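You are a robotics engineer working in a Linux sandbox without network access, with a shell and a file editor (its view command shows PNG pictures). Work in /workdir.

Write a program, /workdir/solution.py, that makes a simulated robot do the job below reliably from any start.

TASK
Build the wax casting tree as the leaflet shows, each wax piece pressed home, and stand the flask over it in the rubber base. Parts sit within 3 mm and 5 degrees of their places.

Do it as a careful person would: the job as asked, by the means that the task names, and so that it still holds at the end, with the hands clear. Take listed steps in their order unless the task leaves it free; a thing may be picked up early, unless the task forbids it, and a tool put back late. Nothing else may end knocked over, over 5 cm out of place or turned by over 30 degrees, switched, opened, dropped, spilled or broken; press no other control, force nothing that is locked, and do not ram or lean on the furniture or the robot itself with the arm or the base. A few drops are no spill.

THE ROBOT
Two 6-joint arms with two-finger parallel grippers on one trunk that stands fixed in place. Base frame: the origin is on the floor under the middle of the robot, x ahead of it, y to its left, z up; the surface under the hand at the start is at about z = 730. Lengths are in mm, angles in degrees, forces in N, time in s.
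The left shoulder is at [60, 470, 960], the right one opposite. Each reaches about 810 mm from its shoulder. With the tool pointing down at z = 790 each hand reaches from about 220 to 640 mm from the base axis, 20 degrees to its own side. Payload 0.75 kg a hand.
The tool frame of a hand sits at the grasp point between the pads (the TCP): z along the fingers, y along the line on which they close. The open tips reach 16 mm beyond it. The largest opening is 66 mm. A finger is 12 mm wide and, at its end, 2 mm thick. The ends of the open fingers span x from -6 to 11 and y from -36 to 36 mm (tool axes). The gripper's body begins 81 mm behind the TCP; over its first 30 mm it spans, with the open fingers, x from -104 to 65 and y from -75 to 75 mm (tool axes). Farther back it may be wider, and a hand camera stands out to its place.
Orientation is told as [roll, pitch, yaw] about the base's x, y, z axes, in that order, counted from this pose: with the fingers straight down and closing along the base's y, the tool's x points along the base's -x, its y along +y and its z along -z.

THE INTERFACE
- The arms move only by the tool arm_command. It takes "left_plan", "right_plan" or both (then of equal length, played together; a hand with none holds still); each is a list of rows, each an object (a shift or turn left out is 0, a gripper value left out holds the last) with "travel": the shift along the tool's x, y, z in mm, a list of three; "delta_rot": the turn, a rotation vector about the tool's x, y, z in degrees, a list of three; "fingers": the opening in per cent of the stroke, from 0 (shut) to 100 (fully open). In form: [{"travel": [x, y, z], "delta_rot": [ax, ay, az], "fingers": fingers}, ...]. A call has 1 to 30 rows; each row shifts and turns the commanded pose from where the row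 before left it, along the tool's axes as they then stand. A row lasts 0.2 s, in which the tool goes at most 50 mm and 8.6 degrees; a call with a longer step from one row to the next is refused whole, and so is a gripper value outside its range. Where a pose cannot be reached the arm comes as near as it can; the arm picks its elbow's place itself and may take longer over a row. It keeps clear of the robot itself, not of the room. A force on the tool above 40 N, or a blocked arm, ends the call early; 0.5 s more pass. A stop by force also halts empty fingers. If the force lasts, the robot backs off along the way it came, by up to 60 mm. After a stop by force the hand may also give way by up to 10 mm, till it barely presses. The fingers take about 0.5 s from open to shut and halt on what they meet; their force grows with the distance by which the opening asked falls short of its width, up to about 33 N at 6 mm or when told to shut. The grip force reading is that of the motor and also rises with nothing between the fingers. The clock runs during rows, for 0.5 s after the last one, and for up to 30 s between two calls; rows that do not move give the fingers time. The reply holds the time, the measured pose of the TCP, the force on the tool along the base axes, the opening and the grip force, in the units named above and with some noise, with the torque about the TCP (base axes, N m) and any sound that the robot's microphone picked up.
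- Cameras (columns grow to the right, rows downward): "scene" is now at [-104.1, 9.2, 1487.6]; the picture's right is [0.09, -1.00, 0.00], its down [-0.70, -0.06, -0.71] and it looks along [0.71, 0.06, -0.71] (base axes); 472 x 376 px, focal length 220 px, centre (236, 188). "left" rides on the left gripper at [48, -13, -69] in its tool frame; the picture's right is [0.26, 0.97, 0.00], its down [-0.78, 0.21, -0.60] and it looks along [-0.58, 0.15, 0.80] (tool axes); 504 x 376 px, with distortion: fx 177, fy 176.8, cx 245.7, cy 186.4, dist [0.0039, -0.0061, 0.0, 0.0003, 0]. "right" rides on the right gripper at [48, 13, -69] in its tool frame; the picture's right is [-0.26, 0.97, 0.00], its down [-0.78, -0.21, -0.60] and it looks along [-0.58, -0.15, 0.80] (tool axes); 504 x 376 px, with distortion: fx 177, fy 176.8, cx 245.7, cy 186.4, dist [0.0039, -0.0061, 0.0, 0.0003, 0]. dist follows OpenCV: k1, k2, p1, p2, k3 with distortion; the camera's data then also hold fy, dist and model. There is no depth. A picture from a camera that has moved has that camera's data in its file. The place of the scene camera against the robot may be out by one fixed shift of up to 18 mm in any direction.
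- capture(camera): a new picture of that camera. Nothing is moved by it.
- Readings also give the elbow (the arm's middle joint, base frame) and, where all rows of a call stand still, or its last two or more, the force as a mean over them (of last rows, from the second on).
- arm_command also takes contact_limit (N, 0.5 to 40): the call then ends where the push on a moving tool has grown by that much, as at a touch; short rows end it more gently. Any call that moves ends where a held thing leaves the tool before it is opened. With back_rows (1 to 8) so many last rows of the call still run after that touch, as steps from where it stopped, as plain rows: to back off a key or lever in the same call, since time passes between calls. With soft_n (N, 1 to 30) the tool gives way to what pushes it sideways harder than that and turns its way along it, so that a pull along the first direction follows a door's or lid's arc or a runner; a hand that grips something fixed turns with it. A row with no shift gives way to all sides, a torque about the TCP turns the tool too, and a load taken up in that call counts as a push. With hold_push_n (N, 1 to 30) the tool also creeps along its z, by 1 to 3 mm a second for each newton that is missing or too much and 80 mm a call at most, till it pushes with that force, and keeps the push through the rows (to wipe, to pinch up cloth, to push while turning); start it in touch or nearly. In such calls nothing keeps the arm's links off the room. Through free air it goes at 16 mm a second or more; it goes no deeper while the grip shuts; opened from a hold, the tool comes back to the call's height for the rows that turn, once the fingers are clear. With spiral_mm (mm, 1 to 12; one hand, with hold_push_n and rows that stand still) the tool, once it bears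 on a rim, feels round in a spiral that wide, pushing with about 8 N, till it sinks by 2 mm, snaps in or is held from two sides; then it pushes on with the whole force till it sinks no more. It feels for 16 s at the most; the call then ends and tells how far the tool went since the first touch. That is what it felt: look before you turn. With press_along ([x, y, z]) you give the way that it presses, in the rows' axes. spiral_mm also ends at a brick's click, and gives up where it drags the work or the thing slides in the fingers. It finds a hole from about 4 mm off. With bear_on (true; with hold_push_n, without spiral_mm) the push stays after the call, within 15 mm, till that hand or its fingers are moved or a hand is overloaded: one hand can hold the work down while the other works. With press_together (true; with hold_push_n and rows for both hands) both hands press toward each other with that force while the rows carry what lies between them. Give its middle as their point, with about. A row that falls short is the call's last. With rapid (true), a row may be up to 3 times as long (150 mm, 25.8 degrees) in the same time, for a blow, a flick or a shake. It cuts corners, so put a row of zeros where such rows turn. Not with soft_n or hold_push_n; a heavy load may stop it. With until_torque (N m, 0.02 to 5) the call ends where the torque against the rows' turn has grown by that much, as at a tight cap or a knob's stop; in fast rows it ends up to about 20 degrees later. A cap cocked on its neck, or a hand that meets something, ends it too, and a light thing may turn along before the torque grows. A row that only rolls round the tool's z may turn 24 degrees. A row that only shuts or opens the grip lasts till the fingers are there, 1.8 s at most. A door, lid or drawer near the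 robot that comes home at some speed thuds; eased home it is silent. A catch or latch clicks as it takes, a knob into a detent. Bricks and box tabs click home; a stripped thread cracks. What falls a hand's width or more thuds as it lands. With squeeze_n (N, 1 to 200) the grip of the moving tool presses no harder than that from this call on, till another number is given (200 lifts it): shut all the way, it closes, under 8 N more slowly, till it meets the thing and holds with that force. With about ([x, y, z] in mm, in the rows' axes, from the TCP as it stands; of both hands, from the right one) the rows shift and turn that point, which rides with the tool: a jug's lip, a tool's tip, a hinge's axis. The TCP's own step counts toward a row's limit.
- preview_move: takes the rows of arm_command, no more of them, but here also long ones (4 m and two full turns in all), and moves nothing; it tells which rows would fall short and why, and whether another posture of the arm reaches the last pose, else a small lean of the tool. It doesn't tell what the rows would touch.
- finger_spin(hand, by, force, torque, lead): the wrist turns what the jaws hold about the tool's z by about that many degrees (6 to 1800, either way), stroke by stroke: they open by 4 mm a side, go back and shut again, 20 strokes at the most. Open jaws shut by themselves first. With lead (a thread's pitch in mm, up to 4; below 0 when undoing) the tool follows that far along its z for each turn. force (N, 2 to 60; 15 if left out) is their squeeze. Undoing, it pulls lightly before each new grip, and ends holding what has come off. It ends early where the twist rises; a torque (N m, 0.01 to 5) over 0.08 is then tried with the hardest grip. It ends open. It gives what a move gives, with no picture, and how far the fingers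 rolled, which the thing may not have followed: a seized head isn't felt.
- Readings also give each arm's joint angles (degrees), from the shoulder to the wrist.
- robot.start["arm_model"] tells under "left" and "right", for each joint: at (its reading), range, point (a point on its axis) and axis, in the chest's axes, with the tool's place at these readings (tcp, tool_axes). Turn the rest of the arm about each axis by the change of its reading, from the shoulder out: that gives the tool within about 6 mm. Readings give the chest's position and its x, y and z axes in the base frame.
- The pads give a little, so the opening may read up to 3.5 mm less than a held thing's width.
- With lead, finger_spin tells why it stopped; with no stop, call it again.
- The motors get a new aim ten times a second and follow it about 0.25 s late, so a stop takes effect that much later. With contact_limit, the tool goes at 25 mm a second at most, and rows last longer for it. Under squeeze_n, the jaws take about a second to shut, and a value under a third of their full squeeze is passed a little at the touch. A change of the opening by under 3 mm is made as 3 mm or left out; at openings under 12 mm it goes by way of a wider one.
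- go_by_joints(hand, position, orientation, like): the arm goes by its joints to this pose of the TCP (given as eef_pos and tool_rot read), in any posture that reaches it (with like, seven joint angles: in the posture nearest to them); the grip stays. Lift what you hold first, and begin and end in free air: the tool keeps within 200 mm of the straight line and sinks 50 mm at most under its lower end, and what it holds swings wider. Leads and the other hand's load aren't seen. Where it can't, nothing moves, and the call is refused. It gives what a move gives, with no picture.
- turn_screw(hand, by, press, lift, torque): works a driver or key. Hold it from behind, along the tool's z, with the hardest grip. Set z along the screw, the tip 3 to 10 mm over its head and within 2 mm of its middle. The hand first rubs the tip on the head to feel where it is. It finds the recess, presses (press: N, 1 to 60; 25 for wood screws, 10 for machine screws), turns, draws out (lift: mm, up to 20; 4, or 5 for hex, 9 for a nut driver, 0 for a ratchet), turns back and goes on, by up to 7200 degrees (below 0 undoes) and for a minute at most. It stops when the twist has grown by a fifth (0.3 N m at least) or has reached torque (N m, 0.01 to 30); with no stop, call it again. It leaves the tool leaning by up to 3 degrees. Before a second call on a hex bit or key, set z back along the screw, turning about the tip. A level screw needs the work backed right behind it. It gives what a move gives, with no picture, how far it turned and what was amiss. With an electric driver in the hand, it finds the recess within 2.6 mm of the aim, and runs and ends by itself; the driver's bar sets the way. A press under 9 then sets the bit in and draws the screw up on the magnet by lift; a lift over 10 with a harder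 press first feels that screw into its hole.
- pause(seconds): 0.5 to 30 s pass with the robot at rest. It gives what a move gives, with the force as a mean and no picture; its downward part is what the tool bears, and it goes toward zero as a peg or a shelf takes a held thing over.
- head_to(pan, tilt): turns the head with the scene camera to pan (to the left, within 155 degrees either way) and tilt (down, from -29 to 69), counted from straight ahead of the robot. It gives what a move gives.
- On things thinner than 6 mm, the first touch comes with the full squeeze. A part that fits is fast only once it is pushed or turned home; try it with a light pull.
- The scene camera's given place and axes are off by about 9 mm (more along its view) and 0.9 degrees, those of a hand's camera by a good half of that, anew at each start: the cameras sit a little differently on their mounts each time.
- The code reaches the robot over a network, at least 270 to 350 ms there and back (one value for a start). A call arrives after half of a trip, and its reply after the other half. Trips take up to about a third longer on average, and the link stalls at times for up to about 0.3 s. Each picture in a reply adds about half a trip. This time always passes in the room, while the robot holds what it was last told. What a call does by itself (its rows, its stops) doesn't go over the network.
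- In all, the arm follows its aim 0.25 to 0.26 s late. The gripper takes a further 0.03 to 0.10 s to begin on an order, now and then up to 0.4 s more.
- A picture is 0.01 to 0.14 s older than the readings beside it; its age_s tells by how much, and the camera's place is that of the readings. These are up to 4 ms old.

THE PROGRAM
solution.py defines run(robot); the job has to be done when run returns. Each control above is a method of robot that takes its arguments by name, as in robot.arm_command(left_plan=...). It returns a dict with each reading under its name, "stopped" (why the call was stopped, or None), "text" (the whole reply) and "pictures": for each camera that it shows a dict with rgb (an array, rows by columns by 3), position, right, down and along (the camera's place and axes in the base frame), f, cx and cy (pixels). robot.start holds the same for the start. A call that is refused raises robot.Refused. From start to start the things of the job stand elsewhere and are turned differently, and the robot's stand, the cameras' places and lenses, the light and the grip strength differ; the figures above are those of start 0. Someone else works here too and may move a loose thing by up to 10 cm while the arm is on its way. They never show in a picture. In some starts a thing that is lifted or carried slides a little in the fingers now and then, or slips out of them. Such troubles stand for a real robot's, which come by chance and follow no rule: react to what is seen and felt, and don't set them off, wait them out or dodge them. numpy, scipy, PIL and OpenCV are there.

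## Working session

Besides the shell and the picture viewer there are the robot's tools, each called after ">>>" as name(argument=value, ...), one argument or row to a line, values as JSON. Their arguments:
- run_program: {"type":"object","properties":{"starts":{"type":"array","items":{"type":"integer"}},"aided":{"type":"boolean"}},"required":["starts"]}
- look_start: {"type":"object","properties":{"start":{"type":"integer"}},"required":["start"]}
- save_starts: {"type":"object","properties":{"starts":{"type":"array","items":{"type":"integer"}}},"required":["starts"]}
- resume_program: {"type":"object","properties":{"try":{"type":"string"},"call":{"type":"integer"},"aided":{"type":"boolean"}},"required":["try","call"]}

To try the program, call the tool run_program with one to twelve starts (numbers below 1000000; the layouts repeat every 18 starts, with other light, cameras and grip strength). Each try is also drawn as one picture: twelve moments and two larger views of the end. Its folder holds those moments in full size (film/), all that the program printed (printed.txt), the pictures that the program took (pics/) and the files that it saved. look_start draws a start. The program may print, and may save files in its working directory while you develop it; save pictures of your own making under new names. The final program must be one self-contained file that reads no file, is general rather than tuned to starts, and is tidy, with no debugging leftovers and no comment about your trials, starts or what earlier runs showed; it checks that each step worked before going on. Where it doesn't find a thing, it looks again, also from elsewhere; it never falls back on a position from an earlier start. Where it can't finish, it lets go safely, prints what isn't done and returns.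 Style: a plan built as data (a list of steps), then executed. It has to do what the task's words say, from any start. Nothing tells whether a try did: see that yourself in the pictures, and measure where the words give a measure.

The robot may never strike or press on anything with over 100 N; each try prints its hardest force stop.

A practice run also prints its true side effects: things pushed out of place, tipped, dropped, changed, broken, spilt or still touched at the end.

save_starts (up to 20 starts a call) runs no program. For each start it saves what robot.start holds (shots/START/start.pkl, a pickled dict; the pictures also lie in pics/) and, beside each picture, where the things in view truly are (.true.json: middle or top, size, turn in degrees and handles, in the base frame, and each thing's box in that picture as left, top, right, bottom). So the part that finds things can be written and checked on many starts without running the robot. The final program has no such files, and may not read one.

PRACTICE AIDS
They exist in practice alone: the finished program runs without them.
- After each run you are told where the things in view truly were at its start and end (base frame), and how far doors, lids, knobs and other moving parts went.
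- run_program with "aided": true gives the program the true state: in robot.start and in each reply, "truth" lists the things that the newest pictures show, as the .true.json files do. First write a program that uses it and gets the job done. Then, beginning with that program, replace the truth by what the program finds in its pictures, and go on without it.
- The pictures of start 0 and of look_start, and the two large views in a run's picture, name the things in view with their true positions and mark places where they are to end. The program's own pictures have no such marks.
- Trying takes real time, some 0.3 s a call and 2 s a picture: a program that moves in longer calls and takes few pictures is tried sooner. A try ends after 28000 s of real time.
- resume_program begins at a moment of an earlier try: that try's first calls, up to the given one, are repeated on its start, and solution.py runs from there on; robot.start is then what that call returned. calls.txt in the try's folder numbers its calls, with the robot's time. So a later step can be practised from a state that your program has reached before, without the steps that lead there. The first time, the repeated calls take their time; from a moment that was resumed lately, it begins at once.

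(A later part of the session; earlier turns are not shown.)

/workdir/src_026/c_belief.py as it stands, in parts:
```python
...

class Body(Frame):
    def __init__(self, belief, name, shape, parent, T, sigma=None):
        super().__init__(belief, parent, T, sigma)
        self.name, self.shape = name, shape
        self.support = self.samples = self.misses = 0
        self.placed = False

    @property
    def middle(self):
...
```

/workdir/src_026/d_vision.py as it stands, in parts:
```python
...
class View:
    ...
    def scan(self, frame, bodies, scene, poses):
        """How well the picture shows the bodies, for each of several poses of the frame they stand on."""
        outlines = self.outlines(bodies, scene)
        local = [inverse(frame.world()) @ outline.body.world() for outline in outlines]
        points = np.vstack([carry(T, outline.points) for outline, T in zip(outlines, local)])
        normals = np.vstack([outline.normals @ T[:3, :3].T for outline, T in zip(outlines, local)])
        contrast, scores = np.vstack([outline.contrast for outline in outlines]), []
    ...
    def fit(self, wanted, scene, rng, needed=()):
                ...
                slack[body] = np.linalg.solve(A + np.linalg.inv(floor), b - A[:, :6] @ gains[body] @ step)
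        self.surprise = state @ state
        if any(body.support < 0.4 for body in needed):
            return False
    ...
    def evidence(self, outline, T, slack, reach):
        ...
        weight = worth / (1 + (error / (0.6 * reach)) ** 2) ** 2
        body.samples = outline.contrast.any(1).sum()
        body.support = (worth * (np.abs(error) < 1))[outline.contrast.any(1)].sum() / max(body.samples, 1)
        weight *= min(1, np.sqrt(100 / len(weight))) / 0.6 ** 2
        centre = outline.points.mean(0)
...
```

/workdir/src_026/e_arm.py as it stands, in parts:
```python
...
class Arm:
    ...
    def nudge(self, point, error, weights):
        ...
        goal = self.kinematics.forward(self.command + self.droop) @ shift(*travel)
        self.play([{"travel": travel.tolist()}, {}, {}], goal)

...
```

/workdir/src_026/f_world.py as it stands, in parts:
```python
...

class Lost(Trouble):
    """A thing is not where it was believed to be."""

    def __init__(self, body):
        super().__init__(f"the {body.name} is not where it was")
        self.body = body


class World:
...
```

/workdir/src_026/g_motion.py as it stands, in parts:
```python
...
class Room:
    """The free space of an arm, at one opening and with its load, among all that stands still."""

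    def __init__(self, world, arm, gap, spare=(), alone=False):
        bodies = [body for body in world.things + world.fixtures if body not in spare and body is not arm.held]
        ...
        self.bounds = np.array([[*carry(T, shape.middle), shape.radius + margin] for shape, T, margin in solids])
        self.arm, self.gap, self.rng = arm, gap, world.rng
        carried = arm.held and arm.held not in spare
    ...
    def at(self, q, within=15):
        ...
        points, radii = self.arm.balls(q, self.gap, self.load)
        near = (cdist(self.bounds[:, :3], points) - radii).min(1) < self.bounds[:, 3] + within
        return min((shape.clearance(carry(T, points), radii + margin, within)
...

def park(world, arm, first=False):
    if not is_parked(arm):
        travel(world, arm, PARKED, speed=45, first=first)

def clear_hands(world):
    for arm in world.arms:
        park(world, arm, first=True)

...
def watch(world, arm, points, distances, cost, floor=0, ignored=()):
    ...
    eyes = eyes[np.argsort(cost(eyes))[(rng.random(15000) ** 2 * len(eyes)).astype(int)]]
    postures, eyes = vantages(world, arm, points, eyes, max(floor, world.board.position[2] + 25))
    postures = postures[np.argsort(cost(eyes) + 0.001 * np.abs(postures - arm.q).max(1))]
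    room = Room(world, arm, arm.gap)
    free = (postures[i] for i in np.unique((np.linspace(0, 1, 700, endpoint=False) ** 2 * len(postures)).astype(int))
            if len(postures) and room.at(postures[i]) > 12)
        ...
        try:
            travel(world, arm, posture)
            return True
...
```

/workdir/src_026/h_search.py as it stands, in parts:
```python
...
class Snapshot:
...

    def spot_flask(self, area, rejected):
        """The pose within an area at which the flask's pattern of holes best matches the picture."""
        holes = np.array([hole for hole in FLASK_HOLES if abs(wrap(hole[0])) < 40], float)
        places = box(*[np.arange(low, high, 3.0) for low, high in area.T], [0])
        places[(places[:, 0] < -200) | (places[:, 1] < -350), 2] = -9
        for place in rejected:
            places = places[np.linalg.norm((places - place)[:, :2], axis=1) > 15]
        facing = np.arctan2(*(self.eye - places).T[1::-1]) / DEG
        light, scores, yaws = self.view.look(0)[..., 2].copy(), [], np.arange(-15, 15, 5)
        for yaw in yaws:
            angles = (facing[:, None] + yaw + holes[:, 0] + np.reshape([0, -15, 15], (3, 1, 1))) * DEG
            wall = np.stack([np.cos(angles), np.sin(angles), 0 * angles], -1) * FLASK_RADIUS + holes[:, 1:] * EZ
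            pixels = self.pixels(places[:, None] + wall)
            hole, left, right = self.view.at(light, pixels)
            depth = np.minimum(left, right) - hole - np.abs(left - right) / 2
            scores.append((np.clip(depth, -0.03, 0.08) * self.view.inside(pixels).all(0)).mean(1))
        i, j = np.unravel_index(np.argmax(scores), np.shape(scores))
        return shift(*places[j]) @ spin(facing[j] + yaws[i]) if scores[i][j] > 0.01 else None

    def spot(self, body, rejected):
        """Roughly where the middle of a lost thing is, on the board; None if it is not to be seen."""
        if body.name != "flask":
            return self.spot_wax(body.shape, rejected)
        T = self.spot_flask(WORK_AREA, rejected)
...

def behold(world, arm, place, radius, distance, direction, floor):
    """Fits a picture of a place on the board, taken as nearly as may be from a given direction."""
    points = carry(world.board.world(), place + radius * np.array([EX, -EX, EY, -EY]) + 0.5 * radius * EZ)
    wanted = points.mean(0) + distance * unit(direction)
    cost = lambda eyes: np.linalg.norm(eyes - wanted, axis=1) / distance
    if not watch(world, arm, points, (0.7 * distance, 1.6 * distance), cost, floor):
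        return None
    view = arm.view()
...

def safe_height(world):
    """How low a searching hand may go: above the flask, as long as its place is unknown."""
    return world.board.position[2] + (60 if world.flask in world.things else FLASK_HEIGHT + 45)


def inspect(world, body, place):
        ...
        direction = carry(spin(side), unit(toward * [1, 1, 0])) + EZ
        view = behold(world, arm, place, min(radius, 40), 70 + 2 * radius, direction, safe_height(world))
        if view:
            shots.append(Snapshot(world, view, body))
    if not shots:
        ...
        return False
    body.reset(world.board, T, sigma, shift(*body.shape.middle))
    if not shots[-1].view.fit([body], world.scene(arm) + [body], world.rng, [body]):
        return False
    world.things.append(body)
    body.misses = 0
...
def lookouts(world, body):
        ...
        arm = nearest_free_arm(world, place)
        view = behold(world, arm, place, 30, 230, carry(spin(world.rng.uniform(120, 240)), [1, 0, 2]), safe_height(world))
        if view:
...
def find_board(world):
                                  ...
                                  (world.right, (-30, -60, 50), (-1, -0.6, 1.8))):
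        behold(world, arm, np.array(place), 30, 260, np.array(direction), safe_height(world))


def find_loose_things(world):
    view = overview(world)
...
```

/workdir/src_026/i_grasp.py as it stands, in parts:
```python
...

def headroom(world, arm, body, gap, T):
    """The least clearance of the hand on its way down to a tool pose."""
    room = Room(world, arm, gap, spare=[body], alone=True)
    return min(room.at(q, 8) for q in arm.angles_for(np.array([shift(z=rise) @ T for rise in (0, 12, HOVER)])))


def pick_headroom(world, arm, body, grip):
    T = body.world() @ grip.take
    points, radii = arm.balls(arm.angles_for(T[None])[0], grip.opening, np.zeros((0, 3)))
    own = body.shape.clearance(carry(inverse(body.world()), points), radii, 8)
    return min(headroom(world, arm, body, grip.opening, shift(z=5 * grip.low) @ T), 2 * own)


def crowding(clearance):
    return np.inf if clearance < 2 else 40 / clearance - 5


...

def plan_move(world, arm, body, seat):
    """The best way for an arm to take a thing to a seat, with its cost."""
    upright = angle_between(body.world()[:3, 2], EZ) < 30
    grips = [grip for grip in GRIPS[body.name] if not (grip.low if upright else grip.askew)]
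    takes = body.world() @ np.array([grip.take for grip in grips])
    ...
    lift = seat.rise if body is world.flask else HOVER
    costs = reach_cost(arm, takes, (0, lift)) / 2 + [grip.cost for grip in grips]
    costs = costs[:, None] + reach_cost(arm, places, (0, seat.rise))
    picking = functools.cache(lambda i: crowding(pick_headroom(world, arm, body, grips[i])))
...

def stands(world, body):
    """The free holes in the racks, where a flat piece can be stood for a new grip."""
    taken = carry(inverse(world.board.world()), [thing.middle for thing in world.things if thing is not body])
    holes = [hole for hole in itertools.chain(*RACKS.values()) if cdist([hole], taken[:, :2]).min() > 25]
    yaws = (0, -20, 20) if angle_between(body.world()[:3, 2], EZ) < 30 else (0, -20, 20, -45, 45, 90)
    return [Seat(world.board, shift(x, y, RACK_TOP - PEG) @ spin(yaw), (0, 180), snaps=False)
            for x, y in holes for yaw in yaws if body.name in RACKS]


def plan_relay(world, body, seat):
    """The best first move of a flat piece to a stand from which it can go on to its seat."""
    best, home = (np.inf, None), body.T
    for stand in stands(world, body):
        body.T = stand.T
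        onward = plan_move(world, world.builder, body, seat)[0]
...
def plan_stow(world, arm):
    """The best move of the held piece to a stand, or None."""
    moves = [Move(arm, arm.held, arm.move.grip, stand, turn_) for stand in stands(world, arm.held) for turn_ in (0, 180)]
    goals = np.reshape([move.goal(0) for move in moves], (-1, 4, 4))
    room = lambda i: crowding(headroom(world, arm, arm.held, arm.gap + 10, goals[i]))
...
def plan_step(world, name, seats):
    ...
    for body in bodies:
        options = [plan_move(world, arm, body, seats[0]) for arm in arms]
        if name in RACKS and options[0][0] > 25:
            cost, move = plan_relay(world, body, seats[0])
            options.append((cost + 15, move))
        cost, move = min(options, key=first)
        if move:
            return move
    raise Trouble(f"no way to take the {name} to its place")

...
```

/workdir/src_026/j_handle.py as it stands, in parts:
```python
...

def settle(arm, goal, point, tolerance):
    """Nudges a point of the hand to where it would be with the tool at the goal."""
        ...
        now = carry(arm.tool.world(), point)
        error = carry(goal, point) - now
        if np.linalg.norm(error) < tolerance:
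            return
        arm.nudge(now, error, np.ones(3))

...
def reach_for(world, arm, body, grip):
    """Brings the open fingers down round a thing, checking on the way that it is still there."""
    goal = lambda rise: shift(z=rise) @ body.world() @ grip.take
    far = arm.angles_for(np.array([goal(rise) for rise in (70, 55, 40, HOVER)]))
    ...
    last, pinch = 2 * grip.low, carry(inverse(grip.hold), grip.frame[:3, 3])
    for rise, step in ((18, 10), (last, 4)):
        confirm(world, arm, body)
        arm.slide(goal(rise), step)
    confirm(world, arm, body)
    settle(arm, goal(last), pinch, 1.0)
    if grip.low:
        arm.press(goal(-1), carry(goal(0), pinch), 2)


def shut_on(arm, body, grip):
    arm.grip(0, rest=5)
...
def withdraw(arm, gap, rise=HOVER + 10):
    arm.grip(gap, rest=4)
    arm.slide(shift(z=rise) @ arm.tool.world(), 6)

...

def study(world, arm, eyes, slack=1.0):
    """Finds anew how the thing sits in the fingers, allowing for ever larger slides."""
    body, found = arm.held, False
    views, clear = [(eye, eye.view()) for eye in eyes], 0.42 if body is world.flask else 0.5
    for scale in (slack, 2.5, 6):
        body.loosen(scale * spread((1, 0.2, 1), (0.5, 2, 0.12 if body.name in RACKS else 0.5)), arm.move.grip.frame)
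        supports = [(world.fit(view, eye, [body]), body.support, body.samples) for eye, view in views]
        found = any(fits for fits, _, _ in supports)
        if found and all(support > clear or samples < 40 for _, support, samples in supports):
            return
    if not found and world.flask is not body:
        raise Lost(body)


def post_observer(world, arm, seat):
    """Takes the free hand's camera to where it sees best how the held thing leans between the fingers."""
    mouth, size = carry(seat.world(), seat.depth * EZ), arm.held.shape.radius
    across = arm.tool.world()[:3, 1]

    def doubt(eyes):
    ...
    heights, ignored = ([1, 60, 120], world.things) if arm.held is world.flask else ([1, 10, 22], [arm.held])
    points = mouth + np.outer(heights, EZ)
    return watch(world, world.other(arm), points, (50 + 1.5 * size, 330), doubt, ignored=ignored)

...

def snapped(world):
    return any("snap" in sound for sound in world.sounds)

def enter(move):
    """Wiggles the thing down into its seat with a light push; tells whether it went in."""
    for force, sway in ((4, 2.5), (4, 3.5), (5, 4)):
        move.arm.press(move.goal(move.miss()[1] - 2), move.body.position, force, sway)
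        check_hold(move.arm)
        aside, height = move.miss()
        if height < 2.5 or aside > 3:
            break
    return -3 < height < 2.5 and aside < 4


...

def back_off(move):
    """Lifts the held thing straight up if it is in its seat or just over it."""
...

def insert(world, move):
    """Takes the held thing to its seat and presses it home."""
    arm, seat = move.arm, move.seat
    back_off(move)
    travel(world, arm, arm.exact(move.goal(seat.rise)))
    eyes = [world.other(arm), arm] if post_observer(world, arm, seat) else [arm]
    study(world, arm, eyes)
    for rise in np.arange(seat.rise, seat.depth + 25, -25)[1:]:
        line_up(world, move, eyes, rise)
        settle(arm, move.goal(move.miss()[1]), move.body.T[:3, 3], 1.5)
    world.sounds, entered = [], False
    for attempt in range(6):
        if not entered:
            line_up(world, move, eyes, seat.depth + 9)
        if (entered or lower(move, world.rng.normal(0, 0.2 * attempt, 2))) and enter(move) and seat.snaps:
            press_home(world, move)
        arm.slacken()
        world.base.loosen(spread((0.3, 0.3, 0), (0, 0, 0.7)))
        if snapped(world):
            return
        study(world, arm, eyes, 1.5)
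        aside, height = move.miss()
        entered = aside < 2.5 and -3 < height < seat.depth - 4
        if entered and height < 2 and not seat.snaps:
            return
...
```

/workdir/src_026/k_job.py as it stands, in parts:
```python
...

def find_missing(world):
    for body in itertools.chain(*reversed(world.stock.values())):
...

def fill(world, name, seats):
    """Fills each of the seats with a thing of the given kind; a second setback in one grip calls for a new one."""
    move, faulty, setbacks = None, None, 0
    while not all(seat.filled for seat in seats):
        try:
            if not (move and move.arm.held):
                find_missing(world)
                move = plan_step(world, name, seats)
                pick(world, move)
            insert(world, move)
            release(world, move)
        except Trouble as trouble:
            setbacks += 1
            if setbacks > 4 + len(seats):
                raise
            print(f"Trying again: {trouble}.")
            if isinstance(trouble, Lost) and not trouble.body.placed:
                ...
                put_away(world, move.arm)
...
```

```bash
cd /workdir && cat > e12.py <<'EOF'
from ed import *
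# ---- C: footing, least support
sub('c','''        self.support = self.samples = self.misses = 0
        self.placed = False
''','''        self.support = self.footing = self.samples = self.misses = 0
        self.placed, self.least = False, 0.3 if name == "flask" else 0.4
''')
sub('c','''class Body(Frame):
''','''class Body(Frame):
    """A solid at a frame.

    support: the share of its outline found in the last picture, of which `least` is needed to accept it.
    footing: the same for its peg alone.
    """

''')
sub('d','if any(body.support < 0.4 for body in needed):','if any(body.support < body.least for body in needed):')
sub('d','''        body.samples = outline.contrast.any(1).sum()
        body.support = (worth * (np.abs(error) < 1))[outline.contrast.any(1)].sum() / max(body.samples, 1)
''','''        usable, found = outline.contrast.any(1), worth * (np.abs(error) < 1)
        foot = found[usable & (outline.points[:, 2] < PEG + 5)]
        body.samples, body.support = usable.sum(), found[usable].sum() / max(usable.sum(), 1)
        body.footing = foot.mean() if len(foot) >= 10 and body.name in RACKS else 1
''')
sub('d','''        outlines = self.outlines(bodies, scene)
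        local =''','''        outlines = self.outlines(bodies, scene)
        if not outlines:
            return np.zeros(len(poses))
        local =''')
sub('d','''        self.surprise = state @ state
''','')
redef('j','study','''
def study(world, arm, eyes, slack=1.0):
    """Finds anew how the thing sits in the fingers, allowing for ever larger slides."""
    body, grip, views = arm.held, arm.move.grip.frame, [(eye, eye.view()) for eye in eyes]
    for sweep, mm, degrees in ((False, 1.2 * slack, 4 * slack), (True, 1.2, 4), (False, 5, 15)):
        if sweep and body is not world.flask:
            slides = grip @ SLIDE_POSES @ inverse(grip)
            scores = sum(view.scan(body, [body], world.scene(eye), body.world() @ slides) for eye, view in views)
            body.T = body.T @ slides[np.argmax(scores - 0.0005 * np.abs(SLIDES).sum(1))]
        body.loosen(spread((mm, 0.2, mm), (0.4, degrees, 0.1 if body.name in RACKS else degrees / 3)), grip)
        found, clear = False, True
        for eye, view in views:
            found |= world.fit(view, eye, [body])
            clear &= body.samples < 40 or body.support > body.least + 0.1 and body.footing > 0.45
        if found and clear:
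            return
    if not found and body is not world.flask:
        raise Lost(body)
''')
sub('j','''def settle(''','''SLIDES = box(range(-7, 8), range(-7, 8), range(-42, 43, 3))
SLIDE_POSES = np.array([shift(x, 0, z) @ spin(angle, EY) for x, z, angle in SLIDES])


def settle(''')
sub('j','''    points = mouth + np.outer(heights, EZ)
''','''    points = mouth + np.vstack([np.outer(heights, EZ), np.c_[circle(3.5, 4)[1:], np.full(4, heights[1] / 2)]])
''')
# ---- A: floor
sub('g','''    """The free space of an arm, at one opening and with its load, among all that stands still."""

    def __init__(self, world, arm, gap, spare=(), alone=False):''','''    """The free space of an arm, at one opening and with its load, above a floor and among all that stands still."""

    def __init__(self, world, arm, gap, spare=(), alone=False, floor=0):''')
sub('g','self.arm, self.gap, self.rng = arm, gap, world.rng','self.arm, self.gap, self.floor, self.rng = arm, gap, floor, world.rng')
sub('g','''        near = (cdist(self.bounds''','''        within = min(within, (points[:, 2] - radii).min() - self.floor)
        near = (cdist(self.bounds''')
redef('g','travel','''
def travel(world, arm, goal, gap=None, speed=35, priority=True, floor=0):
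    """Takes an arm to a posture round all obstacles; an empty hand goes to the given opening.

    An arm with priority has the other one parked if that is in its way.
    """
    other = world.other(arm)
    priority = priority and not other.held and not is_parked(other)
    for _ in range(3):
        corners = Room(world, arm, max(arm.gap, gap or 0), floor=floor).route(arm.q, goal, 16 if priority else 300)
        if corners:
            done = arm.follow([q for a, b in zip(corners, corners[1:]) for q in arm.glide(a, b, speed)], gap)
            check_hold(arm)
            if done:
                return
        elif priority:
            priority = False
            with contextlib.suppress(Trouble):
                park(world, other)
        else:
            break
    raise Trouble(f"the {arm.name} arm finds no free way")
''')
sub('g','''def park(world, arm, first=False):
    if not is_parked(arm):
        travel(world, arm, PARKED, speed=45, first=first)''','''def park(world, arm, priority=False):
    if not is_parked(arm):
        travel(world, arm, PARKED, speed=45, priority=priority)''')
sub('g','park(world, arm, first=True)','park(world, arm, priority=True)')
sub('g','''eyes, max(floor, world.board.position[2] + 25))''','''eyes, max(floor, world.board.position[2]) + 25)''')
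sub('g','''    room = Room(world, arm, arm.gap)
    free''','''    room = Room(world, arm, arm.gap, floor=floor)
    free''')
sub('g','travel(world, arm, posture)','travel(world, arm, posture, floor=floor)')
redef('h','safe_height','''
def safe_height(world):
    """How low a searching hand may go: above all things whose place is unknown."""
    return world.board.position[2] + (GREEN_TOP + 2 if world.flask in world.things else FLASK_HEIGHT)
''')
sub('h','def behold(world, arm, place, radius, distance, direction, floor):','def behold(world, arm, place, radius, distance, direction):')
sub('h','cost, floor):\n        return None','cost, safe_height(world)):\n        return None')
sub('h','direction, safe_height(world))\n        if view:\n            shots','direction)\n        if view:\n            shots')
sub('h','[1, 0, 2]), safe_height(world))','[1, 0, 2]))')
sub('h','np.array(direction), safe_height(world))','np.array(direction))')
# ---- E: flask cue
redef('h','Snapshot.spot_flask','''
    def spot_flask(self, area, rejected):
        """The pose within an area at which the flask's holes and its dark mouth best match the picture."""
        holes = np.array([hole for hole in FLASK_HOLES if abs(wrap(hole[0])) < 40], float)
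        places = box(*[np.arange(low, high, 3.0) for low, high in area.T], [0])
        places[(places[:, 0] < -200) | (places[:, 1] < -350), 2] = -9
        for place in rejected:
            places = places[np.linalg.norm((places - place)[:, :2], axis=1) > 15]
        facing = np.arctan2(*(self.eye - places).T[1::-1]) / DEG
        light, scores, yaws = self.view.look(0)[..., 2].copy(), [], np.arange(-15, 15, 5)
        rings = np.array([np.c_[circle(radius, 12)[1:], np.full(12, FLASK_HEIGHT)] for radius in (52, 34)])
        around, mouth = self.view.at(light, self.pixels(places[:, None] + rings[:, None]))
        darkness = np.clip(around - mouth, -0.05, 0.12).mean(1)
        for yaw in yaws:
            angles = (facing[:, None] + yaw + holes[:, 0] + np.reshape([0, -15, 15], (3, 1, 1))) * DEG
            wall = np.stack([np.cos(angles), np.sin(angles), 0 * angles], -1) * FLASK_RADIUS + holes[:, 1:] * EZ
            pixels = self.pixels(places[:, None] + wall)
            hole, left, right = self.view.at(light, pixels)
            depth = np.minimum(left, right) - hole - np.abs(left - right) / 2
            scores.append((np.clip(depth, -0.03, 0.08) * self.view.inside(pixels).all(0)).mean(1) + 0.3 * darkness)
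        i, j = np.unravel_index(np.argmax(scores), np.shape(scores))
        return shift(*places[j]) @ spin(facing[j] + yaws[i]) if scores[i][j] > 0.025 else None
''')
redef('h','find_loose_things','')
sub('k','find_loose_things','find_missing')
# ---- F: inspect
sub('h','''    body.reset(world.board, T, sigma, shift(*body.shape.middle))
    if not shots[-1].view.fit([body], world.scene(arm) + [body], world.rng, [body]):
        return False
''','''    body.reset(world.board, T, np.zeros(6))
    for _ in range(2):
        body.loosen(sigma, shift(*body.shape.middle))
        shots[-1].view.fit([body], world.scene(arm) + [body], world.rng, [body])
    if body.support < body.least + 0.04 or carry(body.T, body.shape.corners)[:, 2].min() < -14:
        return False
''')
# ---- B: approach
sub('i','''def headroom(world, arm, body, gap, T):''','''def raised(T, rise):
    """A tool pose drawn back upwards in the plane between the fingers."""
    return shift(*rise * unit(EZ - T[2, 1] * T[:3, 1])) @ T


def headroom(world, arm, body, gap, T):''')
sub('i','np.array([shift(z=rise) @ T for rise in (0, 12, HOVER)])','np.array([raised(T, rise) for rise in (0, 12, HOVER)])')
redef('i','pick_headroom','''
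def pick_headroom(world, arm, body, grip):
    """The least clearance of the open hand on its way to a grip; that to the thing itself counts double."""
    T = body.world() @ grip.take
    room = headroom(world, arm, body, grip.opening, raised(T, 5 * grip.low))
    for q in arm.angles_for(np.array([raised(T, rise) for rise in (0, 8, 16)])) if room > 0 else ():
        points, radii = arm.balls(q, grip.opening, np.zeros((0, 3)))
        room = min(room, 2 * body.shape.clearance(carry(inverse(body.world()), points), radii, 8))
    return room
''')
sub('i','''    costs = reach_cost(arm, takes, (0, lift)) / 2 + [grip.cost for grip in grips]
''','''    costs = reach_cost(arm, takes, (0, lift)) / 2 + [grip.cost for grip in grips] + (takes[:, 2, 1] / 0.2) ** 2
''')
sub('j','goal = lambda rise: shift(z=rise) @ body.world() @ grip.take','goal = lambda rise: raised(body.world() @ grip.take, rise)')
sub('j','''    for rise, step in ((18, 10), (last, 4)):
        confirm(world, arm, body)
        arm.slide(goal(rise), step)
    confirm(world, arm, body)
    settle(arm, goal(last), pinch, 1.0)
''','''    try:
        for rise, step in ((18, 10), (last, 4)):
            confirm(world, arm, body)
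            arm.slide(goal(rise), step)
        confirm(world, arm, body)
        settle(arm, goal(last), pinch, 1.0)
    except Trouble:
        withdraw(arm, grip.opening)
        raise
''')
sub('j','''        error = carry(goal, point) - now
        if np.linalg.norm(error) < tolerance:''','''        error = carry(goal, point) - now
        if arm.force[2] > 12:
            raise Trouble(f"the {arm.name} hand has come down on something")
        if np.linalg.norm(error) < tolerance:''')
sub('j','arm.slide(shift(z=rise) @ arm.tool.world(), 6)','arm.slide(raised(arm.tool.world(), rise), 6)')
sub('e','''        self.play([{"travel": travel.tolist()}, {}, {}], goal)''','''        if not self.play([{"travel": travel.tolist()}, {}, {}], goal):
            raise Trouble(f"the {self.name} arm was stopped")''')
# ---- C/D: insertion
redef('j','enter','''
def enter(move):
    """Wiggles the thing down into its seat with a light push."""
    for force, sway in ((4, 2.5), (4, 3.5), (5, 4)):
        move.arm.press(move.goal(move.miss()[1] - 2), move.body.position, force, sway)
        check_hold(move.arm)
        aside, height = move.miss()
        if height < 2.5 or aside > 3:
            return
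''')
sub('j','''def snapped(world):''','''def dip(move, way):
    """Hooks the lowest edge of the tilted flask into the rim, draws it against that and rights it."""
    arm, depth = move.arm, move.seat.depth
    for tilt, aside, rise in ((4, -3.5, depth + 6), (4, -3.5, depth - 1), (4, 1.5, depth - 2), (0, 0.5, depth - 5)):
        foot = carry(move.seat.world(), rise * EZ)
        tip = shift(*foot + aside * way) @ spin(tilt, np.cross(EZ, way)) @ shift(*-foot)
        arm.slide(tip @ move.goal(rise), 1.5, relax=False)
        check_hold(arm)


def snapped(world):''')
sub('j','''def back_off(move):''','''def sink(world, move, eyes):
    """Works a thing home from the mouth of its seat, looking after each push; tells whether it got there."""
    world.sounds, down = [], False
    for push in range(4):
        if down:
            press_home(world, move)
        else:
            enter(move)
        move.arm.slacken()
        world.base.loosen(spread((0.3, 0.3, 0), (0, 0, 0.7)))
        if snapped(world):
            return True
        study(world, move.arm, eyes)
        aside, height = move.miss()
        if aside > 2.5 or not -3 < height < move.seat.depth - 3:
            return False
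        if height < 2 and not move.seat.snaps:
            return True
        down = move.seat.snaps and (height < 2.5 or push > 0)
    return False


def back_off(move):''')
redef('j','insert','''
def insert(world, move):
    """Takes the held thing to its seat and presses it home."""
    arm, seat = move.arm, move.seat
    back_off(move)
    travel(world, arm, arm.exact(move.goal(seat.rise)))
    eyes = [world.other(arm), arm] if post_observer(world, arm, seat) else [arm]
    study(world, arm, eyes)
    for rise in np.arange(seat.rise, seat.depth + 25, -25)[1:]:
        line_up(world, move, eyes, rise)
        settle(arm, move.goal(move.miss()[1]), move.body.T[:3, 3], 1.5)
    outward = unit((seat.world()[:3, 3] - arm.kinematics.shoulder) * [1, 1, 0])
    for attempt in range(3):
        if headroom(world, arm, move.body, arm.gap, move.goal(0)) < attempt - 1.5:
            raise Trouble(f"the {move.body.name} sits askew in the fingers")
        line_up(world, move, eyes, seat.depth + 9)
        if move.body is world.flask:
            dip(move, outward * (-1) ** attempt)
        if (move.body is world.flask or lower(move, world.rng.normal(0, 0.3 * attempt, 2))) and sink(world, move, eyes):
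            return
        arm.slide(shift(z=seat.depth + 12 - move.miss()[1]) @ arm.tool.world(), 4)
        study(world, arm, eyes)
    raise Trouble(f"the {move.body.name} does not go in")
''')
EOF
python3 e12.py && ./mk.sh xt.py && grep -n "first" src/*.py | head -30
```

```text
2157 solution.py
src/a_geometry.py:164:        """Distance, material and surface normal where each ray first meets the solid."""
src/a_geometry.py:183:        a, b, first, second = np.split(self.edges[:, :12], 4, axis=1)
src/a_geometry.py:184:        front, other = ((eye - a) * first).sum(1) > 0, ((eye - a) * second).sum(1) > 0
src/a_geometry.py:185:        keep = (front != other) | (front & ((first * second).sum(1) < 0.5))
src/a_geometry.py:186:        a, b, outward, part = a[keep], b[keep], (first + second)[keep], self.edges[keep, 12].astype(int)
src/d_vision.py:3:def first_hits(bodies, poses, eye, rays):
src/d_vision.py:4:    """Distance, material and normal of the first surface along each ray."""
src/d_vision.py:86:        hits = first_hits(scene, poses, eye, unit(np.vstack([rays, rays - side, rays + 1.5 * side])))
src/e_arm.py:256:        for first in range(0, len(rows), 30):
src/e_arm.py:257:            reply = self.world.ask("arm_command", **{self.name + "_plan": rows[first:first + 30]})
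src/g_motion.py:118:        hits = first_hits(hand, [part.T for part in hand], arm.camera.T[:3, 3], sights)[1]
src/g_motion.py:134:        eyes = eyes[first_hits(scene, poses, point, unit(eyes - point))[0] > np.linalg.norm(eyes - point, axis=1)]
src/h_search.py:24:        return first_hits(self.scene, self.poses, self.eye, unit(points - self.eye))
src/i_grasp.py:116:def first(entries):
src/i_grasp.py:127:        best = min(best, (costs[index] + extra(*index), index), key=first)
src/i_grasp.py:156:    """The best first move of a flat piece to a stand from which it can go on to its seat."""
src/i_grasp.py:164:            best = min(best, (cost + onward, move), key=first)
src/i_grasp.py:190:        cost, move = min(options, key=first)
src/i_grasp.py:225:    return min(options, key=first)[1:]
```

```bash
cd /workdir && cat > e12.py <<'EOF'
from ed import *
sub('j','''    try:
        for rise, step in ((18, 10), (last, 4)):
            confirm(world, arm, body)
            arm.slide(goal(rise), step)
        confirm(world, arm, body)
''','''    confirm(world, arm, body)
    try:
        for rise, step in ((18, 10), (last, 4)):
            arm.slide(goal(rise), step)
            confirm(world, arm, body)
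''')
redef('i','stands','''
def stands(world, body):
    """The free holes on the board where a wax part can be stood for a new grip."""
    others = [thing for thing in world.things if thing not in (body, world.board)]
    middles = carry(inverse(world.board.world()), [thing.middle for thing in others])[:, :2]
    apart = 3 + body.shape.half[1] + np.array([thing.shape.half[1] for thing in others])
    if body.name in RACKS:
        yaws = (0, -20, 20) if is_upright(body) else (0, -20, 20, -45, 45, 90)
        holes, turns = itertools.chain(*RACKS.values()), (0, 180)
    else:
        holes, yaws, turns = [] if body is world.flask else PUCKS, (0,), (0, 90, 180, 270)
    return [Seat(world.board, shift(x, y, RACK_TOP - PEG) @ spin(yaw), turns, snaps=False)
            for x, y in holes if (cdist([(x, y)], middles) > apart).all() for yaw in yaws]
''')
sub('i','''    upright = angle_between(body.world()[:3, 2], EZ) < 30
    grips = [grip for grip in GRIPS[body.name] if not (grip.low if upright else grip.askew)]''','''    upright = is_upright(body)
    grips = [grip for grip in GRIPS[body.name] if not (grip.low if upright else grip.askew)]''')
sub('i','''def plan_move(''','''def is_upright(body):
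    return angle_between(body.world()[:3, 2], EZ) < 30


def plan_move(''')
redef('i','plan_relay','''
def plan_relay(world, arms, body, seat):
    """The best move of a wax part to a stand from which one of the arms can take it on to its seat."""
    best, home = (np.inf, None), body.T
    for stand in stands(world, body):
        body.T = stand.T
        onward = min(plan_move(world, arm, body, seat)[0] for arm in arms)
        body.T = home
        for arm in world.arms if onward < best[0] else ():
            cost, move = plan_move(world, arm, body, stand)
            best = min(best, (cost + onward, move), key=by_cost)
    return best
''')
sub('i','''    moves = [Move(arm, arm.held, arm.move.grip, stand, turn_) for stand in stands(world, arm.held) for turn_ in (0, 180)]
''','''    moves = [Move(arm, arm.held, arm.move.grip, stand, yaw) for stand in stands(world, arm.held) for yaw in stand.turns]
''')
sub('i','''        options = [plan_move(world, arm, body, seats[0]) for arm in arms]
        if name in RACKS and options[0][0] > 25:
            cost, move = plan_relay(world, body, seats[0])
            options.append((cost + 15, move))
        cost, move = min(options, key=first)
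''','''        cost, move = min((plan_move(world, arm, body, seats[0]) for arm in arms), key=by_cost)
        if cost > 25:
            detour, relay = plan_relay(world, arms, body, seats[0])
            move = relay if detour + 15 < cost else move
''')
sub('i','''def first(entries):
    return entries[0]''','''def by_cost(option):
    return option[0]''')
s=open('src/i_grasp.py').read().replace('key=first','key=by_cost');open('src/i_grasp.py','w').write(s)
redef('k','fill','''
def fill(world, name, seats):
    """Fills each of the seats with a thing of the given kind.

    After a setback the step is tried again; after two in a row the thing is gripped or sought anew.
    """
    move, in_a_row, setbacks = None, 0, 0
    while not all(seat.filled for seat in seats):
        try:
            if not (move and move.arm.held):
                find_missing(world)
                move = plan_step(world, name, seats)
                pick(world, move)
            insert(world, move)
            release(world, move)
            in_a_row = 0
        except Trouble as trouble:
            in_a_row, setbacks = in_a_row + 1, setbacks + 1
            if setbacks > 6 + len(seats):
                raise
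            print(f"Trying again: {trouble}.")
            if isinstance(trouble, Lost) and not trouble.body.placed:
                write_off(world, trouble.body)
            elif in_a_row % 2 == 0 and move and move.arm.held:
                put_away(world, move.arm)
            elif in_a_row % 2 == 0:
                write_off(world, move.body if move and not move.body.placed else next_to_place(world, name))
''')
EOF
python3 e12.py; sed -n 1,30p src/k_job.py
```

```text
# ----------------------------------------------------------------------------------------- job

def write_off(world, body):
    """Forgets the place of a thing that was moved or has slipped; what is left in the fingers is laid down."""
    for arm in world.arms:
        if arm.held is body and arm.gap > 1.2:
            lay_down(world, arm)
        elif arm.held is body:
            let_go(arm, world.board)
    world.things = [thing for thing in world.things if thing is not body]


def find_missing(world):
    for body in itertools.chain(*reversed(world.stock.values())):
        if not body.placed and (body not in world.things or body.name in LOOSE and body.misses >= 2):
            find(world, body)


def fill(world, name, seats):
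    """Fills each of the seats with a thing of the given kind.

    After a setback the step is tried again; after two in a row the thing is gripped or sought anew.
    """
    move, in_a_row, setbacks = None, 0, 0
    while not all(seat.filled for seat in seats):
        try:
            if not (move and move.arm.held):
                find_missing(world)
                move = plan_step(world, name, seats)
                pick(world, move)
```

```bash
cd /workdir && cat > e12.py <<'EOF'
from ed import *
sub('k','''            elif in_a_row % 2 == 0 and move and move.arm.held:
                put_away(world, move.arm)
            elif in_a_row % 2 == 0:
                write_off(world, move.body if move and not move.body.placed else next_to_place(world, name))
''','''            elif in_a_row % 2 == 0 and move and move.arm.held:
                put_away(world, move.arm)
            elif in_a_row % 2 == 0 and move and not move.body.placed:
                write_off(world, move.body)
''')
redef('f','Lost','''
class Lost(Trouble):
    """A thing has to be sought anew."""

    def __init__(self, body, how="is not where it was"):
        super().__init__(f"the {body.name} {how}")
        self.body = body
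''')
sub('i','raise Trouble(f"no way to take the {name} to its place")','raise Lost(bodies[0], "cannot be taken to its place")')
# tracing
sub('xt.py','''hook('lower',_lower)''','''hook('lower',_lower)
def _dip(o,m,way):
    _tr(m.arm);DEV['dip']=True
    try: o(m,way)
    finally: DEV['dip']=False;log('  dip',way.round(1),_flush())
hook('dip',_dip)
def _slide(o,arm,*a,**k):
    o(arm,*a,**k)
    if DEV.get('dip'): _tr(arm);DEV['tr'].append(str(_at(arm)[3:5]))
hook('slide',_slide,Arm)''')
sub('xt.py',"'sup %.2f/%d'%(b.support,b.samples),'at',_at(arm)","'sup %.2f/%d f%.2f'%(b.support,b.samples,b.footing),'at',_at(arm)")
sub('xt.py',"[(f['call']+DEV.get('base',0),int(f['ok']),round(f['sur'])) for f in DEV['fits'][n:]]","''.join(str(int(f['ok'])) for f in DEV['fits'][n:])")
sub('xt.py',",'sur %.0f'%DEV['fits'][-1]['sur']","")
EOF
python3 e12.py
cat > x13.py <<'EOF'
exec(open('/dev/null').read())
EOF
cp xt.py xf.py; cat >> xf.py <<'EOF'
# flask trials with injected belief errors
def _trials(W,name,seats):
    seat=seats[0];m=plan_step(W,name,seats);pick(W,m);arm=m.arm
    travel(W,arm,arm.exact(m.goal(seat.rise)));eyes=[W.other(arm),arm] if post_observer(W,arm,seat) else [arm];study(W,arm,eyes)
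    for rise in np.arange(seat.rise,seat.depth+25,-40)[1:]: line_up(W,m,eyes,rise)
    out=unit((seat.world()[:3,3]-arm.kinematics.shoulder)*[1,1,0]);side=np.cross(EZ,out);T0=seat.T.copy()
    for sgn,e in [(1,(0,0)),(-1,(0,0)),(1,(0,2)),(-1,(0,-2)),(1,(2,0)),(-1,(2,0)),(1,(-2,0)),(-1,(-2,0))]:
        line_up(W,m,eyes,seat.depth+9);log('TRIAL',sgn,e)
        seat.T=shift(*(e[0]*out+e[1]*side))@T0;dip(m,sgn*out);enter(m);seat.T=T0;arm.slacken();study(W,arm,eyes)
        log('RESULT',sgn,e,np.round(m.miss(),1));arm.slide(shift(z=seat.depth+14-m.miss()[1])@arm.tool.world(),4);study(W,arm,eyes)
    insert(W,m);release(W,m)
def _plan2(o,W):
    p=o(W);a=DEV['plan'][-2][2]
    return p[:2]+[('trials',_trials,a)]+p[-1:]
hook('make_plan',_plan2)
EOF
./mk.sh xf.py; OMP_NUM_THREADS=1 timeout 500 python3 t40.py 1 6 2>&1 | tail
```

```text
2194 solution.py
Trying again: the left arm cannot reach.
1 cpu 25 sim 549 calls 158 pics 72 Rred t35 s53 b78 o156; TURN 0; Lring t42 s58 b42; Lring t42 s58 b42; Lring t42 s27 b47 RELAY o179; Lring t42 s58 b42 o137; Lring t42 s58 b42; Lring t42 s27 b47 RELAY o221; Lring t42 s58 b42 o147; Lring t42 s58 b42; Lring t42 s27 b47 RELAY o207; Lring t42 s58 b42 o122; Lring t42 s58 b42; Lring t42 s27 b47 RELAY o205; Lring t42 s58 b42 o136; Lring t42 s58 b42; Lring t42 s27 b47 RELAY o244; Lring t42 s58 b42 o152; FAIL press the rings into the red cups: the ring sits askew in the fingers
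Trying again: the red sits askew in the fingers.
Trying again: the red sits askew in the fingers.
Trying again: the red sits askew in the fingers.
Trying again: the right arm cannot reach.
Trying again: the right arm cannot reach.
Trying again: the right arm cannot reach.
Trying again: the red sits askew in the fingers.
6 cpu 29 sim 365 calls 101 pics 49 Rred t45 s60 b28 o170; Rred t45 s60 b28 o183; Rred t45 s50 b64 RELAY o136; Rred t45 s60 b26 o152; Rred t45 s60 b26; Rred t45 s53 b71 RELAY o152; Rred t45 s60 b26 o192; Rred t45 s60 b26; Rred t45 s53 b71 RELAY o147; Rred t45 s60 b26 o166; Rred t45 s60 b26; FAIL press the red tier into the base: the right arm cannot reach
```

```bash
cd /workdir && sed -i 's/b.support,b.samples=.8,100/b.support,b.samples,b.footing=.8,100,1/' t40.py && python3 - <<'EOF'
from ed import sub
sub('t40.py',"""        m.arm.slide(m.goal(0));return True""","""        m.arm.slide(m.goal(0))""")
EOF
export OMP_NUM_THREADS=1 OPENBLAS_NUM_THREADS=1; (timeout 500 python3 t40.py 1 4 5 2>&1 | tail) & timeout 500 python3 t40.py 6 17 2>&1 | tail; wait
```

```text
6 cpu 23 sim 910 calls 271 pics 155 Rred t45 s60 b28 o161; TURN 28; Lring t47 s59 b29 o119; Lring t42 s58 b35 o163; Lring t42 s52 b28 o106; Lring t42 s50 b28 o138; Lgreen t35 s53 b39 o110; Lleaf t42 s53 b37 o130; Lleaf t47 s54 b34 o127; Lleaf t42 s49 b36 o142; Lleaf t42 s45 b31 o121; Lfan t42 EDGE s35 b32 RELAY o202; Lfan t37 s52 b46 o148; TURN -0; Rflask t50 s49 b36 o215
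17 cpu 23 sim 790 calls 234 pics 130 Rred t35 s48 b26 o178; TURN 0; Lring t42 s50 b43 o143; Lring t42 s51 b46 o123; Lring t42 s43 b39 o134; Lring t42 s44 b42 o141; Rgreen t35 s46 b39 o106; Lleaf t42 s42 b44 o102; Lleaf t42 s47 b49 o106; Lleaf t42 s43 b48 o152; Lleaf t42 s38 b43 o133; Lfan t37 s42 b50 o144; TURN 0; Rflask t30 s41 b47 o243
1 cpu 31 sim 834 calls 246 pics 136 Rred t35 s53 b78 o225; TURN 0; Lring t42 s58 b42 o122; Lring t42 s58 b44 o177; Lring t42 s50 b35 o103; Lring t42 s49 b38 o118; Rgreen t35 s37 b57 o131; Lleaf t42 s49 b42 o117; Lleaf t42 s55 b48 o107; Lleaf t42 s49 b45 o161; Lleaf t42 s44 b39 o139; Lfan t37 s49 b50 o133; TURN 0; Rflask t20 s36 b80 o230
4 cpu 18 sim 848 calls 241 pics 125 Rred t35 s43 b50 o195; TURN 0; Rring t22 s44 b55 o183; Rring t42 s46 b55 o184; Rring t42 s38 b49 o159; Rring t42 s41 b53 o251; Rgreen t35 s34 b42 o184; Rleaf t42 s41 b57 o189; Rleaf t42 s35 b53 o142; Rleaf t47 s34 b56 o143; Lleaf t42 s40 b35 RELAY o142; Rleaf t42 s39 b59 o192; Rfan t47 k-25 s35 b55 o184; TURN 0; Rflask t20 s28 b47 o223
5 cpu 17 sim 710 calls 212 pics 116 Rred t45 s61 b45 o173; TURN 0; Lring t42 s45 b43 o124; Lring t42 s46 b46 o158; Lring t42 s39 b40 o99; Lring t42 s40 b44 o130; Lgreen t35 s35 b34 o158; Lleaf t42 s36 b44 o117; Lleaf t42 s41 b48 o116; Lleaf t42 s38 b49 o139; Lleaf t42 s33 b44 o151; Lfan t37 s36 b49 o136; TURN 0; Rflask t40 s45 b38 o262
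```

>>> run_program(
  starts=[24,38],
  aided=true,
)

```text
start 24: the program ran to its end; ended at 118 s after 40 calls; force stops 0; side effects: none; picture: runs/027_start24/film.png
truly, at the start (base frame, mm): steel casting flask middle [609.0, -260.0, 809.0], turned -171.0 degrees; red wax tier middle [601.0, -111.0, 762.0], turned 17.0 degrees; green wax tier middle [442.0, 68.0, 766.0], turned 78.0 degrees; beeswax ring middle [460.0, 310.0, 762.0], turned -90.0 degrees; beeswax ring middle [460.0, 260.0, 762.0], turned -90.0 degrees; beeswax ring middle [460.0, 210.0, 762.0], turned -90.0 degrees; beeswax ring middle [460.0, 160.0, 762.0], turned -90.0 degrees; beeswax leaf middle [550.0, 310.0, 765.0], turned -90.0 degrees; beeswax leaf middle [550.0, 260.0, 765.0], turned -90.0 degrees; beeswax leaf middle [550.0, 210.0, 765.0], turned -90.0 degrees; beeswax leaf middle [550.0, 160.0, 765.0], turned -90.0 degrees; beeswax fan middle [640.0, 210.0, 764.0], turned -90.0 degrees; rubber sprue base middle [570.0, 20.0, 750.0], turned -90.0 degrees; casting kit board middle [550.0, 20.0, 741.0], turned -90.0 degrees
truly, at the end (base frame, mm): steel casting flask middle [608.0, -264.0, 809.0], turned -175.0 degrees; red wax tier middle [601.0, -111.0, 762.0], turned 17.0 degrees; green wax tier middle [442.0, 68.0, 766.0], turned 78.0 degrees; beeswax ring middle [460.0, 160.0, 762.0], turned -90.0 degrees; beeswax leaf middle [550.0, 210.0, 765.0], turned -90.0 degrees; beeswax leaf middle [550.0, 160.0, 765.0], turned -90.0 degrees; beeswax fan middle [640.0, 210.0, 764.0], turned -90.0 degrees; striped cloth middle [565.0, 513.0, 757.0], its own corners [[664.0, 561.0, 748.0], [696.0, 516.0, 744.0], [475.0, 395.0, 730.0], [469.0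, 564.0, 730.0]], 29% lying open
Done: find the board.
Done: find the tiers and the flask.
Giving up: the flask is not where it was. Not done: trials; take the hands clear.

start 38: the program ran to its end; ended at 512 s after 212 calls; force stops 0; side effects: none; picture: runs/027_start38/film.png
truly, at the start (base frame, mm): steel casting flask middle [416.0, -229.0, 809.0], turned 153.0 degrees; red wax tier middle [309.0, -81.0, 762.0], turned 108.0 degrees; green wax tier middle [528.0, -273.0, 766.0], turned -54.0 degrees; beeswax ring middle [310.0, 260.0, 762.0], turned -90.0 degrees; beeswax ring middle [310.0, 210.0, 762.0], turned -90.0 degrees; beeswax ring middle [310.0, 160.0, 762.0], turned -90.0 degrees; beeswax ring middle [310.0, 110.0, 762.0], turned -90.0 degrees; beeswax leaf middle [400.0, 260.0, 765.0], turned -90.0 degrees; beeswax leaf middle [400.0, 210.0, 765.0], turned -90.0 degrees; beeswax leaf middle [400.0, 160.0, 765.0], turned -90.0 degrees; beeswax leaf middle [400.0, 110.0, 765.0], turned -90.0 degrees; beeswax fan middle [490.0, 160.0, 764.0], turned -90.0 degrees; striped cloth middle [415.0, 463.0, 757.0], its own corners [[514.0, 511.0, 748.0], [546.0, 466.0, 744.0], [325.0, 345.0, 730.0], [319.0, 514.0, 730.0]], 29% lying open; rubber sprue base middle [420.0, -30.0, 750.0], turned -90.0 degrees; casting kit board middle [400.0, -30.0, 741.0], turned -90.0 degrees
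truly, at the end (base frame, mm): steel casting flask middle [421.0, -30.0, 817.0], turned 90.0 degrees; red wax tier middle [309.0, -81.0, 762.0], turned 108.0 degrees; green wax tier middle [528.0, -273.0, 766.0], turned -54.0 degrees; beeswax leaf middle [400.0, 110.0, 765.0], turned -90.0 degrees; striped cloth middle [415.0, 463.0, 757.0], its own corners [[514.0, 511.0, 748.0], [546.0, 466.0, 744.0], [325.0, 345.0, 730.0], [319.0, 514.0, 730.0]], 29% lying open; casting tree leaflet middle [675.0, -137.0, 863.0], turned -90.0 degrees; cloth box middle [350.0, 815.0, 755.0], turned -90.0 degrees; cedar lid middle [597.0, 815.0, 748.0], turned -90.0 degrees
Done: find the board.
Done: find the tiers and the flask.
Done: trials.
Done: take the hands clear.
```

```bash
cd /workdir && cut -c1-250 runs/027_start24/trace.txt; grep -E "inspect|PICK|held|TRIAL|dip|enter|RESULT|TROUBLE|released" runs/027_start38/trace.txt | cut -c1-260
```

```text
[0 0s] === step 0 find the board cpu 2
[11 30s] === step 1 find the tiers and the flask cpu 7
[11 30s] STASH
[16 47s]  inspect flask [  41. -282.   70.] True [  38.1 -279.9    0.4   -0.3   -0.1 -171.7] world [ 611.5 -259.7  812.8] sup 0.71/155
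[22 65s]  inspect green [-115.   50.   13.] True [-127.7   48.    -0.2   -0.3    0.3   77.9] world [444.5  67.3 767.1] sup 0.75/358
[28 87s]  inspect red [  42. -132.   13.] True [  31.2 -130.5   -0.1    0.    -0.1   17.3] world [ 606.2 -108.7  762.7] sup 0.67/427
[28 87s] PICK right flask at [  38.6 -280.     0.7] tilt 50 askew 0 to [0. 0. 8.]    cpu 18
[30 95s]   confirm flask sup 0.67/88 moved [-0.6 -0.  -1.9  0.1 -0.   0. ]
[32 99s]   confirm flask sup 0.46/217 moved [-0.4 -0.2  0.2 -0.1  0.1  0.2]
[34 102s]   confirm flask sup 0.52/310 moved [-0.1 -0.1  0.7 -0.  -0.1 -0.1]
[39 114s]   TROUBLE the flask is not where it was
[39 114s]  shut: off [ 0.4 -0.5  0.4 -0.4  0.4  0.4] gap 27.8 F [-1. -1. -0.]
[16 45s]  inspect flask [  -1. -201.   70.] True [  -6.3 -196.7   -5.1   -0.9    0.4 -147.6] world [ 407.3 -232.   806.1] sup 0.71/161
[25 70s]  inspect green [ 110. -250.   13.] True [ 107.7 -241.6   -3.9    1.     0.2  -54.2] world [ 523.3 -273.7  765.4] sup 0.78/313
[31 95s]  inspect red [-98. -52.  13.] True [-112.2  -47.9   -2.2   -2.1    8.2 -161.6] world [304.2 -84.3 761.8] sup 0.55/325
[31 95s] PICK right flask at [  -4.9 -196.8   -3.4] tilt 20 askew 0 to [0. 0. 8.]    cpu 21
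[41 118s]  held: gap 2.9 slip [-0.2  0.1 -0.   1.1  0.1  0. ] F [-3. -2. -6.]
[54 151s] TRIAL 1 (0, 0)
[58 166s]   dip [ 0.6  0.8 -0. ] (-2.6 -3.6|24.4|2) (-0.6 2.2|21.4|-6) [ 3.5 -0.5] (0.3 -0.3|14.8|2) [ 3.1 -0.6] (0.7 -4.1|14.4|-5) [ 3.4 -0.9] (-0.8 -4.3|10.8|-3) [-0.6  0.2]
[59 169s]   enter None 4~: (0.4 4.2|5.1|-6) []
[62 171s] RESULT 1 (0, 0) [1.  5.2]
[68 181s] TRIAL -1 (0, 0)
[72 196s]   dip [-0.6 -0.8  0. ] (-0.4 -3.0|26.8|-6) (-1.4 -7.0|20.4|-5) [-4.6  0.6] (-2.3 -7.7|17.1|1) [-4.8  0.9] (0.9 -2.8|11.8|-6) [-4.7  0.5] (0.7 -2.6|11.4|-5) [-0.7 -0. ]
[74 203s]   enter None 4~: (-0.9 1.3|4.7|-5) 4~: (0.2 0.2|1.2|-6) []
[77 205s] RESULT -1 (0, 0) [0.9 2. ]
[83 214s] TRIAL 1 (0, 2)
[87 228s]   dip [ 0.6  0.8 -0. ] (-1.8 -1.1|24.9|-6) (-0.1 0.9|21.1|-6) [ 3.6 -0.5] (1.0 -0.2|12.7|1) [ 3.2 -0.7] (-1.9 -3.7|14.2|-5) [ 3.3 -0.3] (-1.6 -3.5|10.3|-4) [-0.6  0.4]
[89 235s]   enter None 4~: (-0.5 2.8|5.8|-5) 4~: (-0.9 -1.7|0.8|-4) []
[92 237s] RESULT 1 (0, 2) [2.3 1.2]
[98 247s] TRIAL -1 (0, -2)
[102 261s]   dip [-0.6 -0.8  0. ] (2.9 -2.6|22.3|-4) (-1.9 -5.2|17.9|-5) [-4.   0.6] (-1.6 -5.6|14.0|1) [-4.4  0.6] (-1.6 -2.5|12.6|-6) [-4.7  1. ] (-1.1 -1.7|11.2|-5) [-0.7 -0.1]
[105 272s]   enter None 4~: (0.7 -0.7|7.3|-5) 4~: (-1.0 1.7|2.8|-5) 5~: (-0.4 -2.5|0.2|2) []
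[108 274s] RESULT -1 (0, -2) [1.8 0.4]
[114 284s] TRIAL 1 (2, 0)
[118 299s]   dip [ 0.6  0.8 -0. ] (0.1 -0.0|22.4|-4) (0.0 1.2|21.6|-6) [ 3.3 -0.5] (0.5 1.4|13.8|-4) [ 3.5 -0.6] (0.4 -3.1|13.7|-5) [ 3.4 -0.8] (-1.2 -3.6|10.6|-3) [-0.6  0.1]
[119 302s]   enter None 4~: (1.4 4.7|2.2|-4) []
[122 304s] RESULT 1 (2, 0) [0.3 2.8]
[128 314s] TRIAL -1 (2, 0)
[132 328s]   dip [-0.6 -0.8  0. ] (1.1 0.3|23.8|-6) (-2.0 -5.4|19.0|-5) [-4.3  0.9] (-0.2 -6.6|15.5|-1) [-4.7  0.4] (-1.1 -1.0|11.1|-6) [-4.3  0.7] (-1.1 -1.0|11.3|-6) [-0.5  0.3]
[134 336s]   enter None 4~: (-0.6 0.3|5.5|-2) 4~: (0.2 0.7|0.2|0) []
[137 338s] RESULT -1 (2, 0) [1.4 0.8]
[143 348s] TRIAL 1 (-2, 0)
[147 362s]   dip [ 0.6  0.8 -0. ] (-2.1 -2.2|20.7|-4) (-0.8 0.9|22.2|-6) [ 3.3 -0.4] (1.3 1.6|12.7|-3) [ 3.7 -0.8] (-1.9 -3.7|13.8|-6) [ 3.4 -0.4] (-0.6 -2.3|6.5|-5) [-0.3 -0. ]
[148 366s]   enter None 4~: (1.1 1.2|2.4|-4) []
[151 368s] RESULT 1 (-2, 0) [0.6 3.3]
[157 377s] TRIAL -1 (-2, 0)
[161 392s]   dip [-0.6 -0.8  0. ] (0.0 -2.4|23.6|-6) (-3.1 -5.6|19.1|-5) [-4.1  0.9] (-0.6 -6.3|12.2|-2) [-4.5  0.5] (-1.2 -1.4|10.7|-6) [-4.5  0.8] (0.8 -3.1|11.2|-6) [-0.9  0.2]
[164 402s]   enter None 4~: (0.4 0.5|4.3|-5) 4~: (0.2 -0.2|2.6|-7) 5~: (-1.3 -3.4|-0.1|-1) []
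[167 404s] RESULT -1 (-2, 0) [1.  0.4]
[201 480s]   dip [ 0.6  0.8 -0. ] (-0.7 -0.5|120.2|3) (0.2 -0.2|121.4|-9) (-1.2 -0.7|95.4|1) (-0.6 -0.5|74.8|-7) (-1.6 -0.4|49.9|-8) (0.1 -0.3|50.1|-6) (-1.1 -1.6|26.2|2) (0.9 1.7|21.3|-6) [ 3.3 -0.7] (-2.3 1.5|13.7|-2) [ 3.4 -0.4] (-0.7 -3.1|13.6|-5) [ 3.4 -0
[203 487s]   enter None 4~: (1.1 1.9|3.4|-7) 4~: (-2.3 -2.4|0.4|-1) []
[210 498s]  released flask at [ -0.4   0.1   0.7   0.8  -0.2 149.7] sup 0.71/174 base [-0.3  0.8 -0.3 -0.1  0.2  0.3]
```

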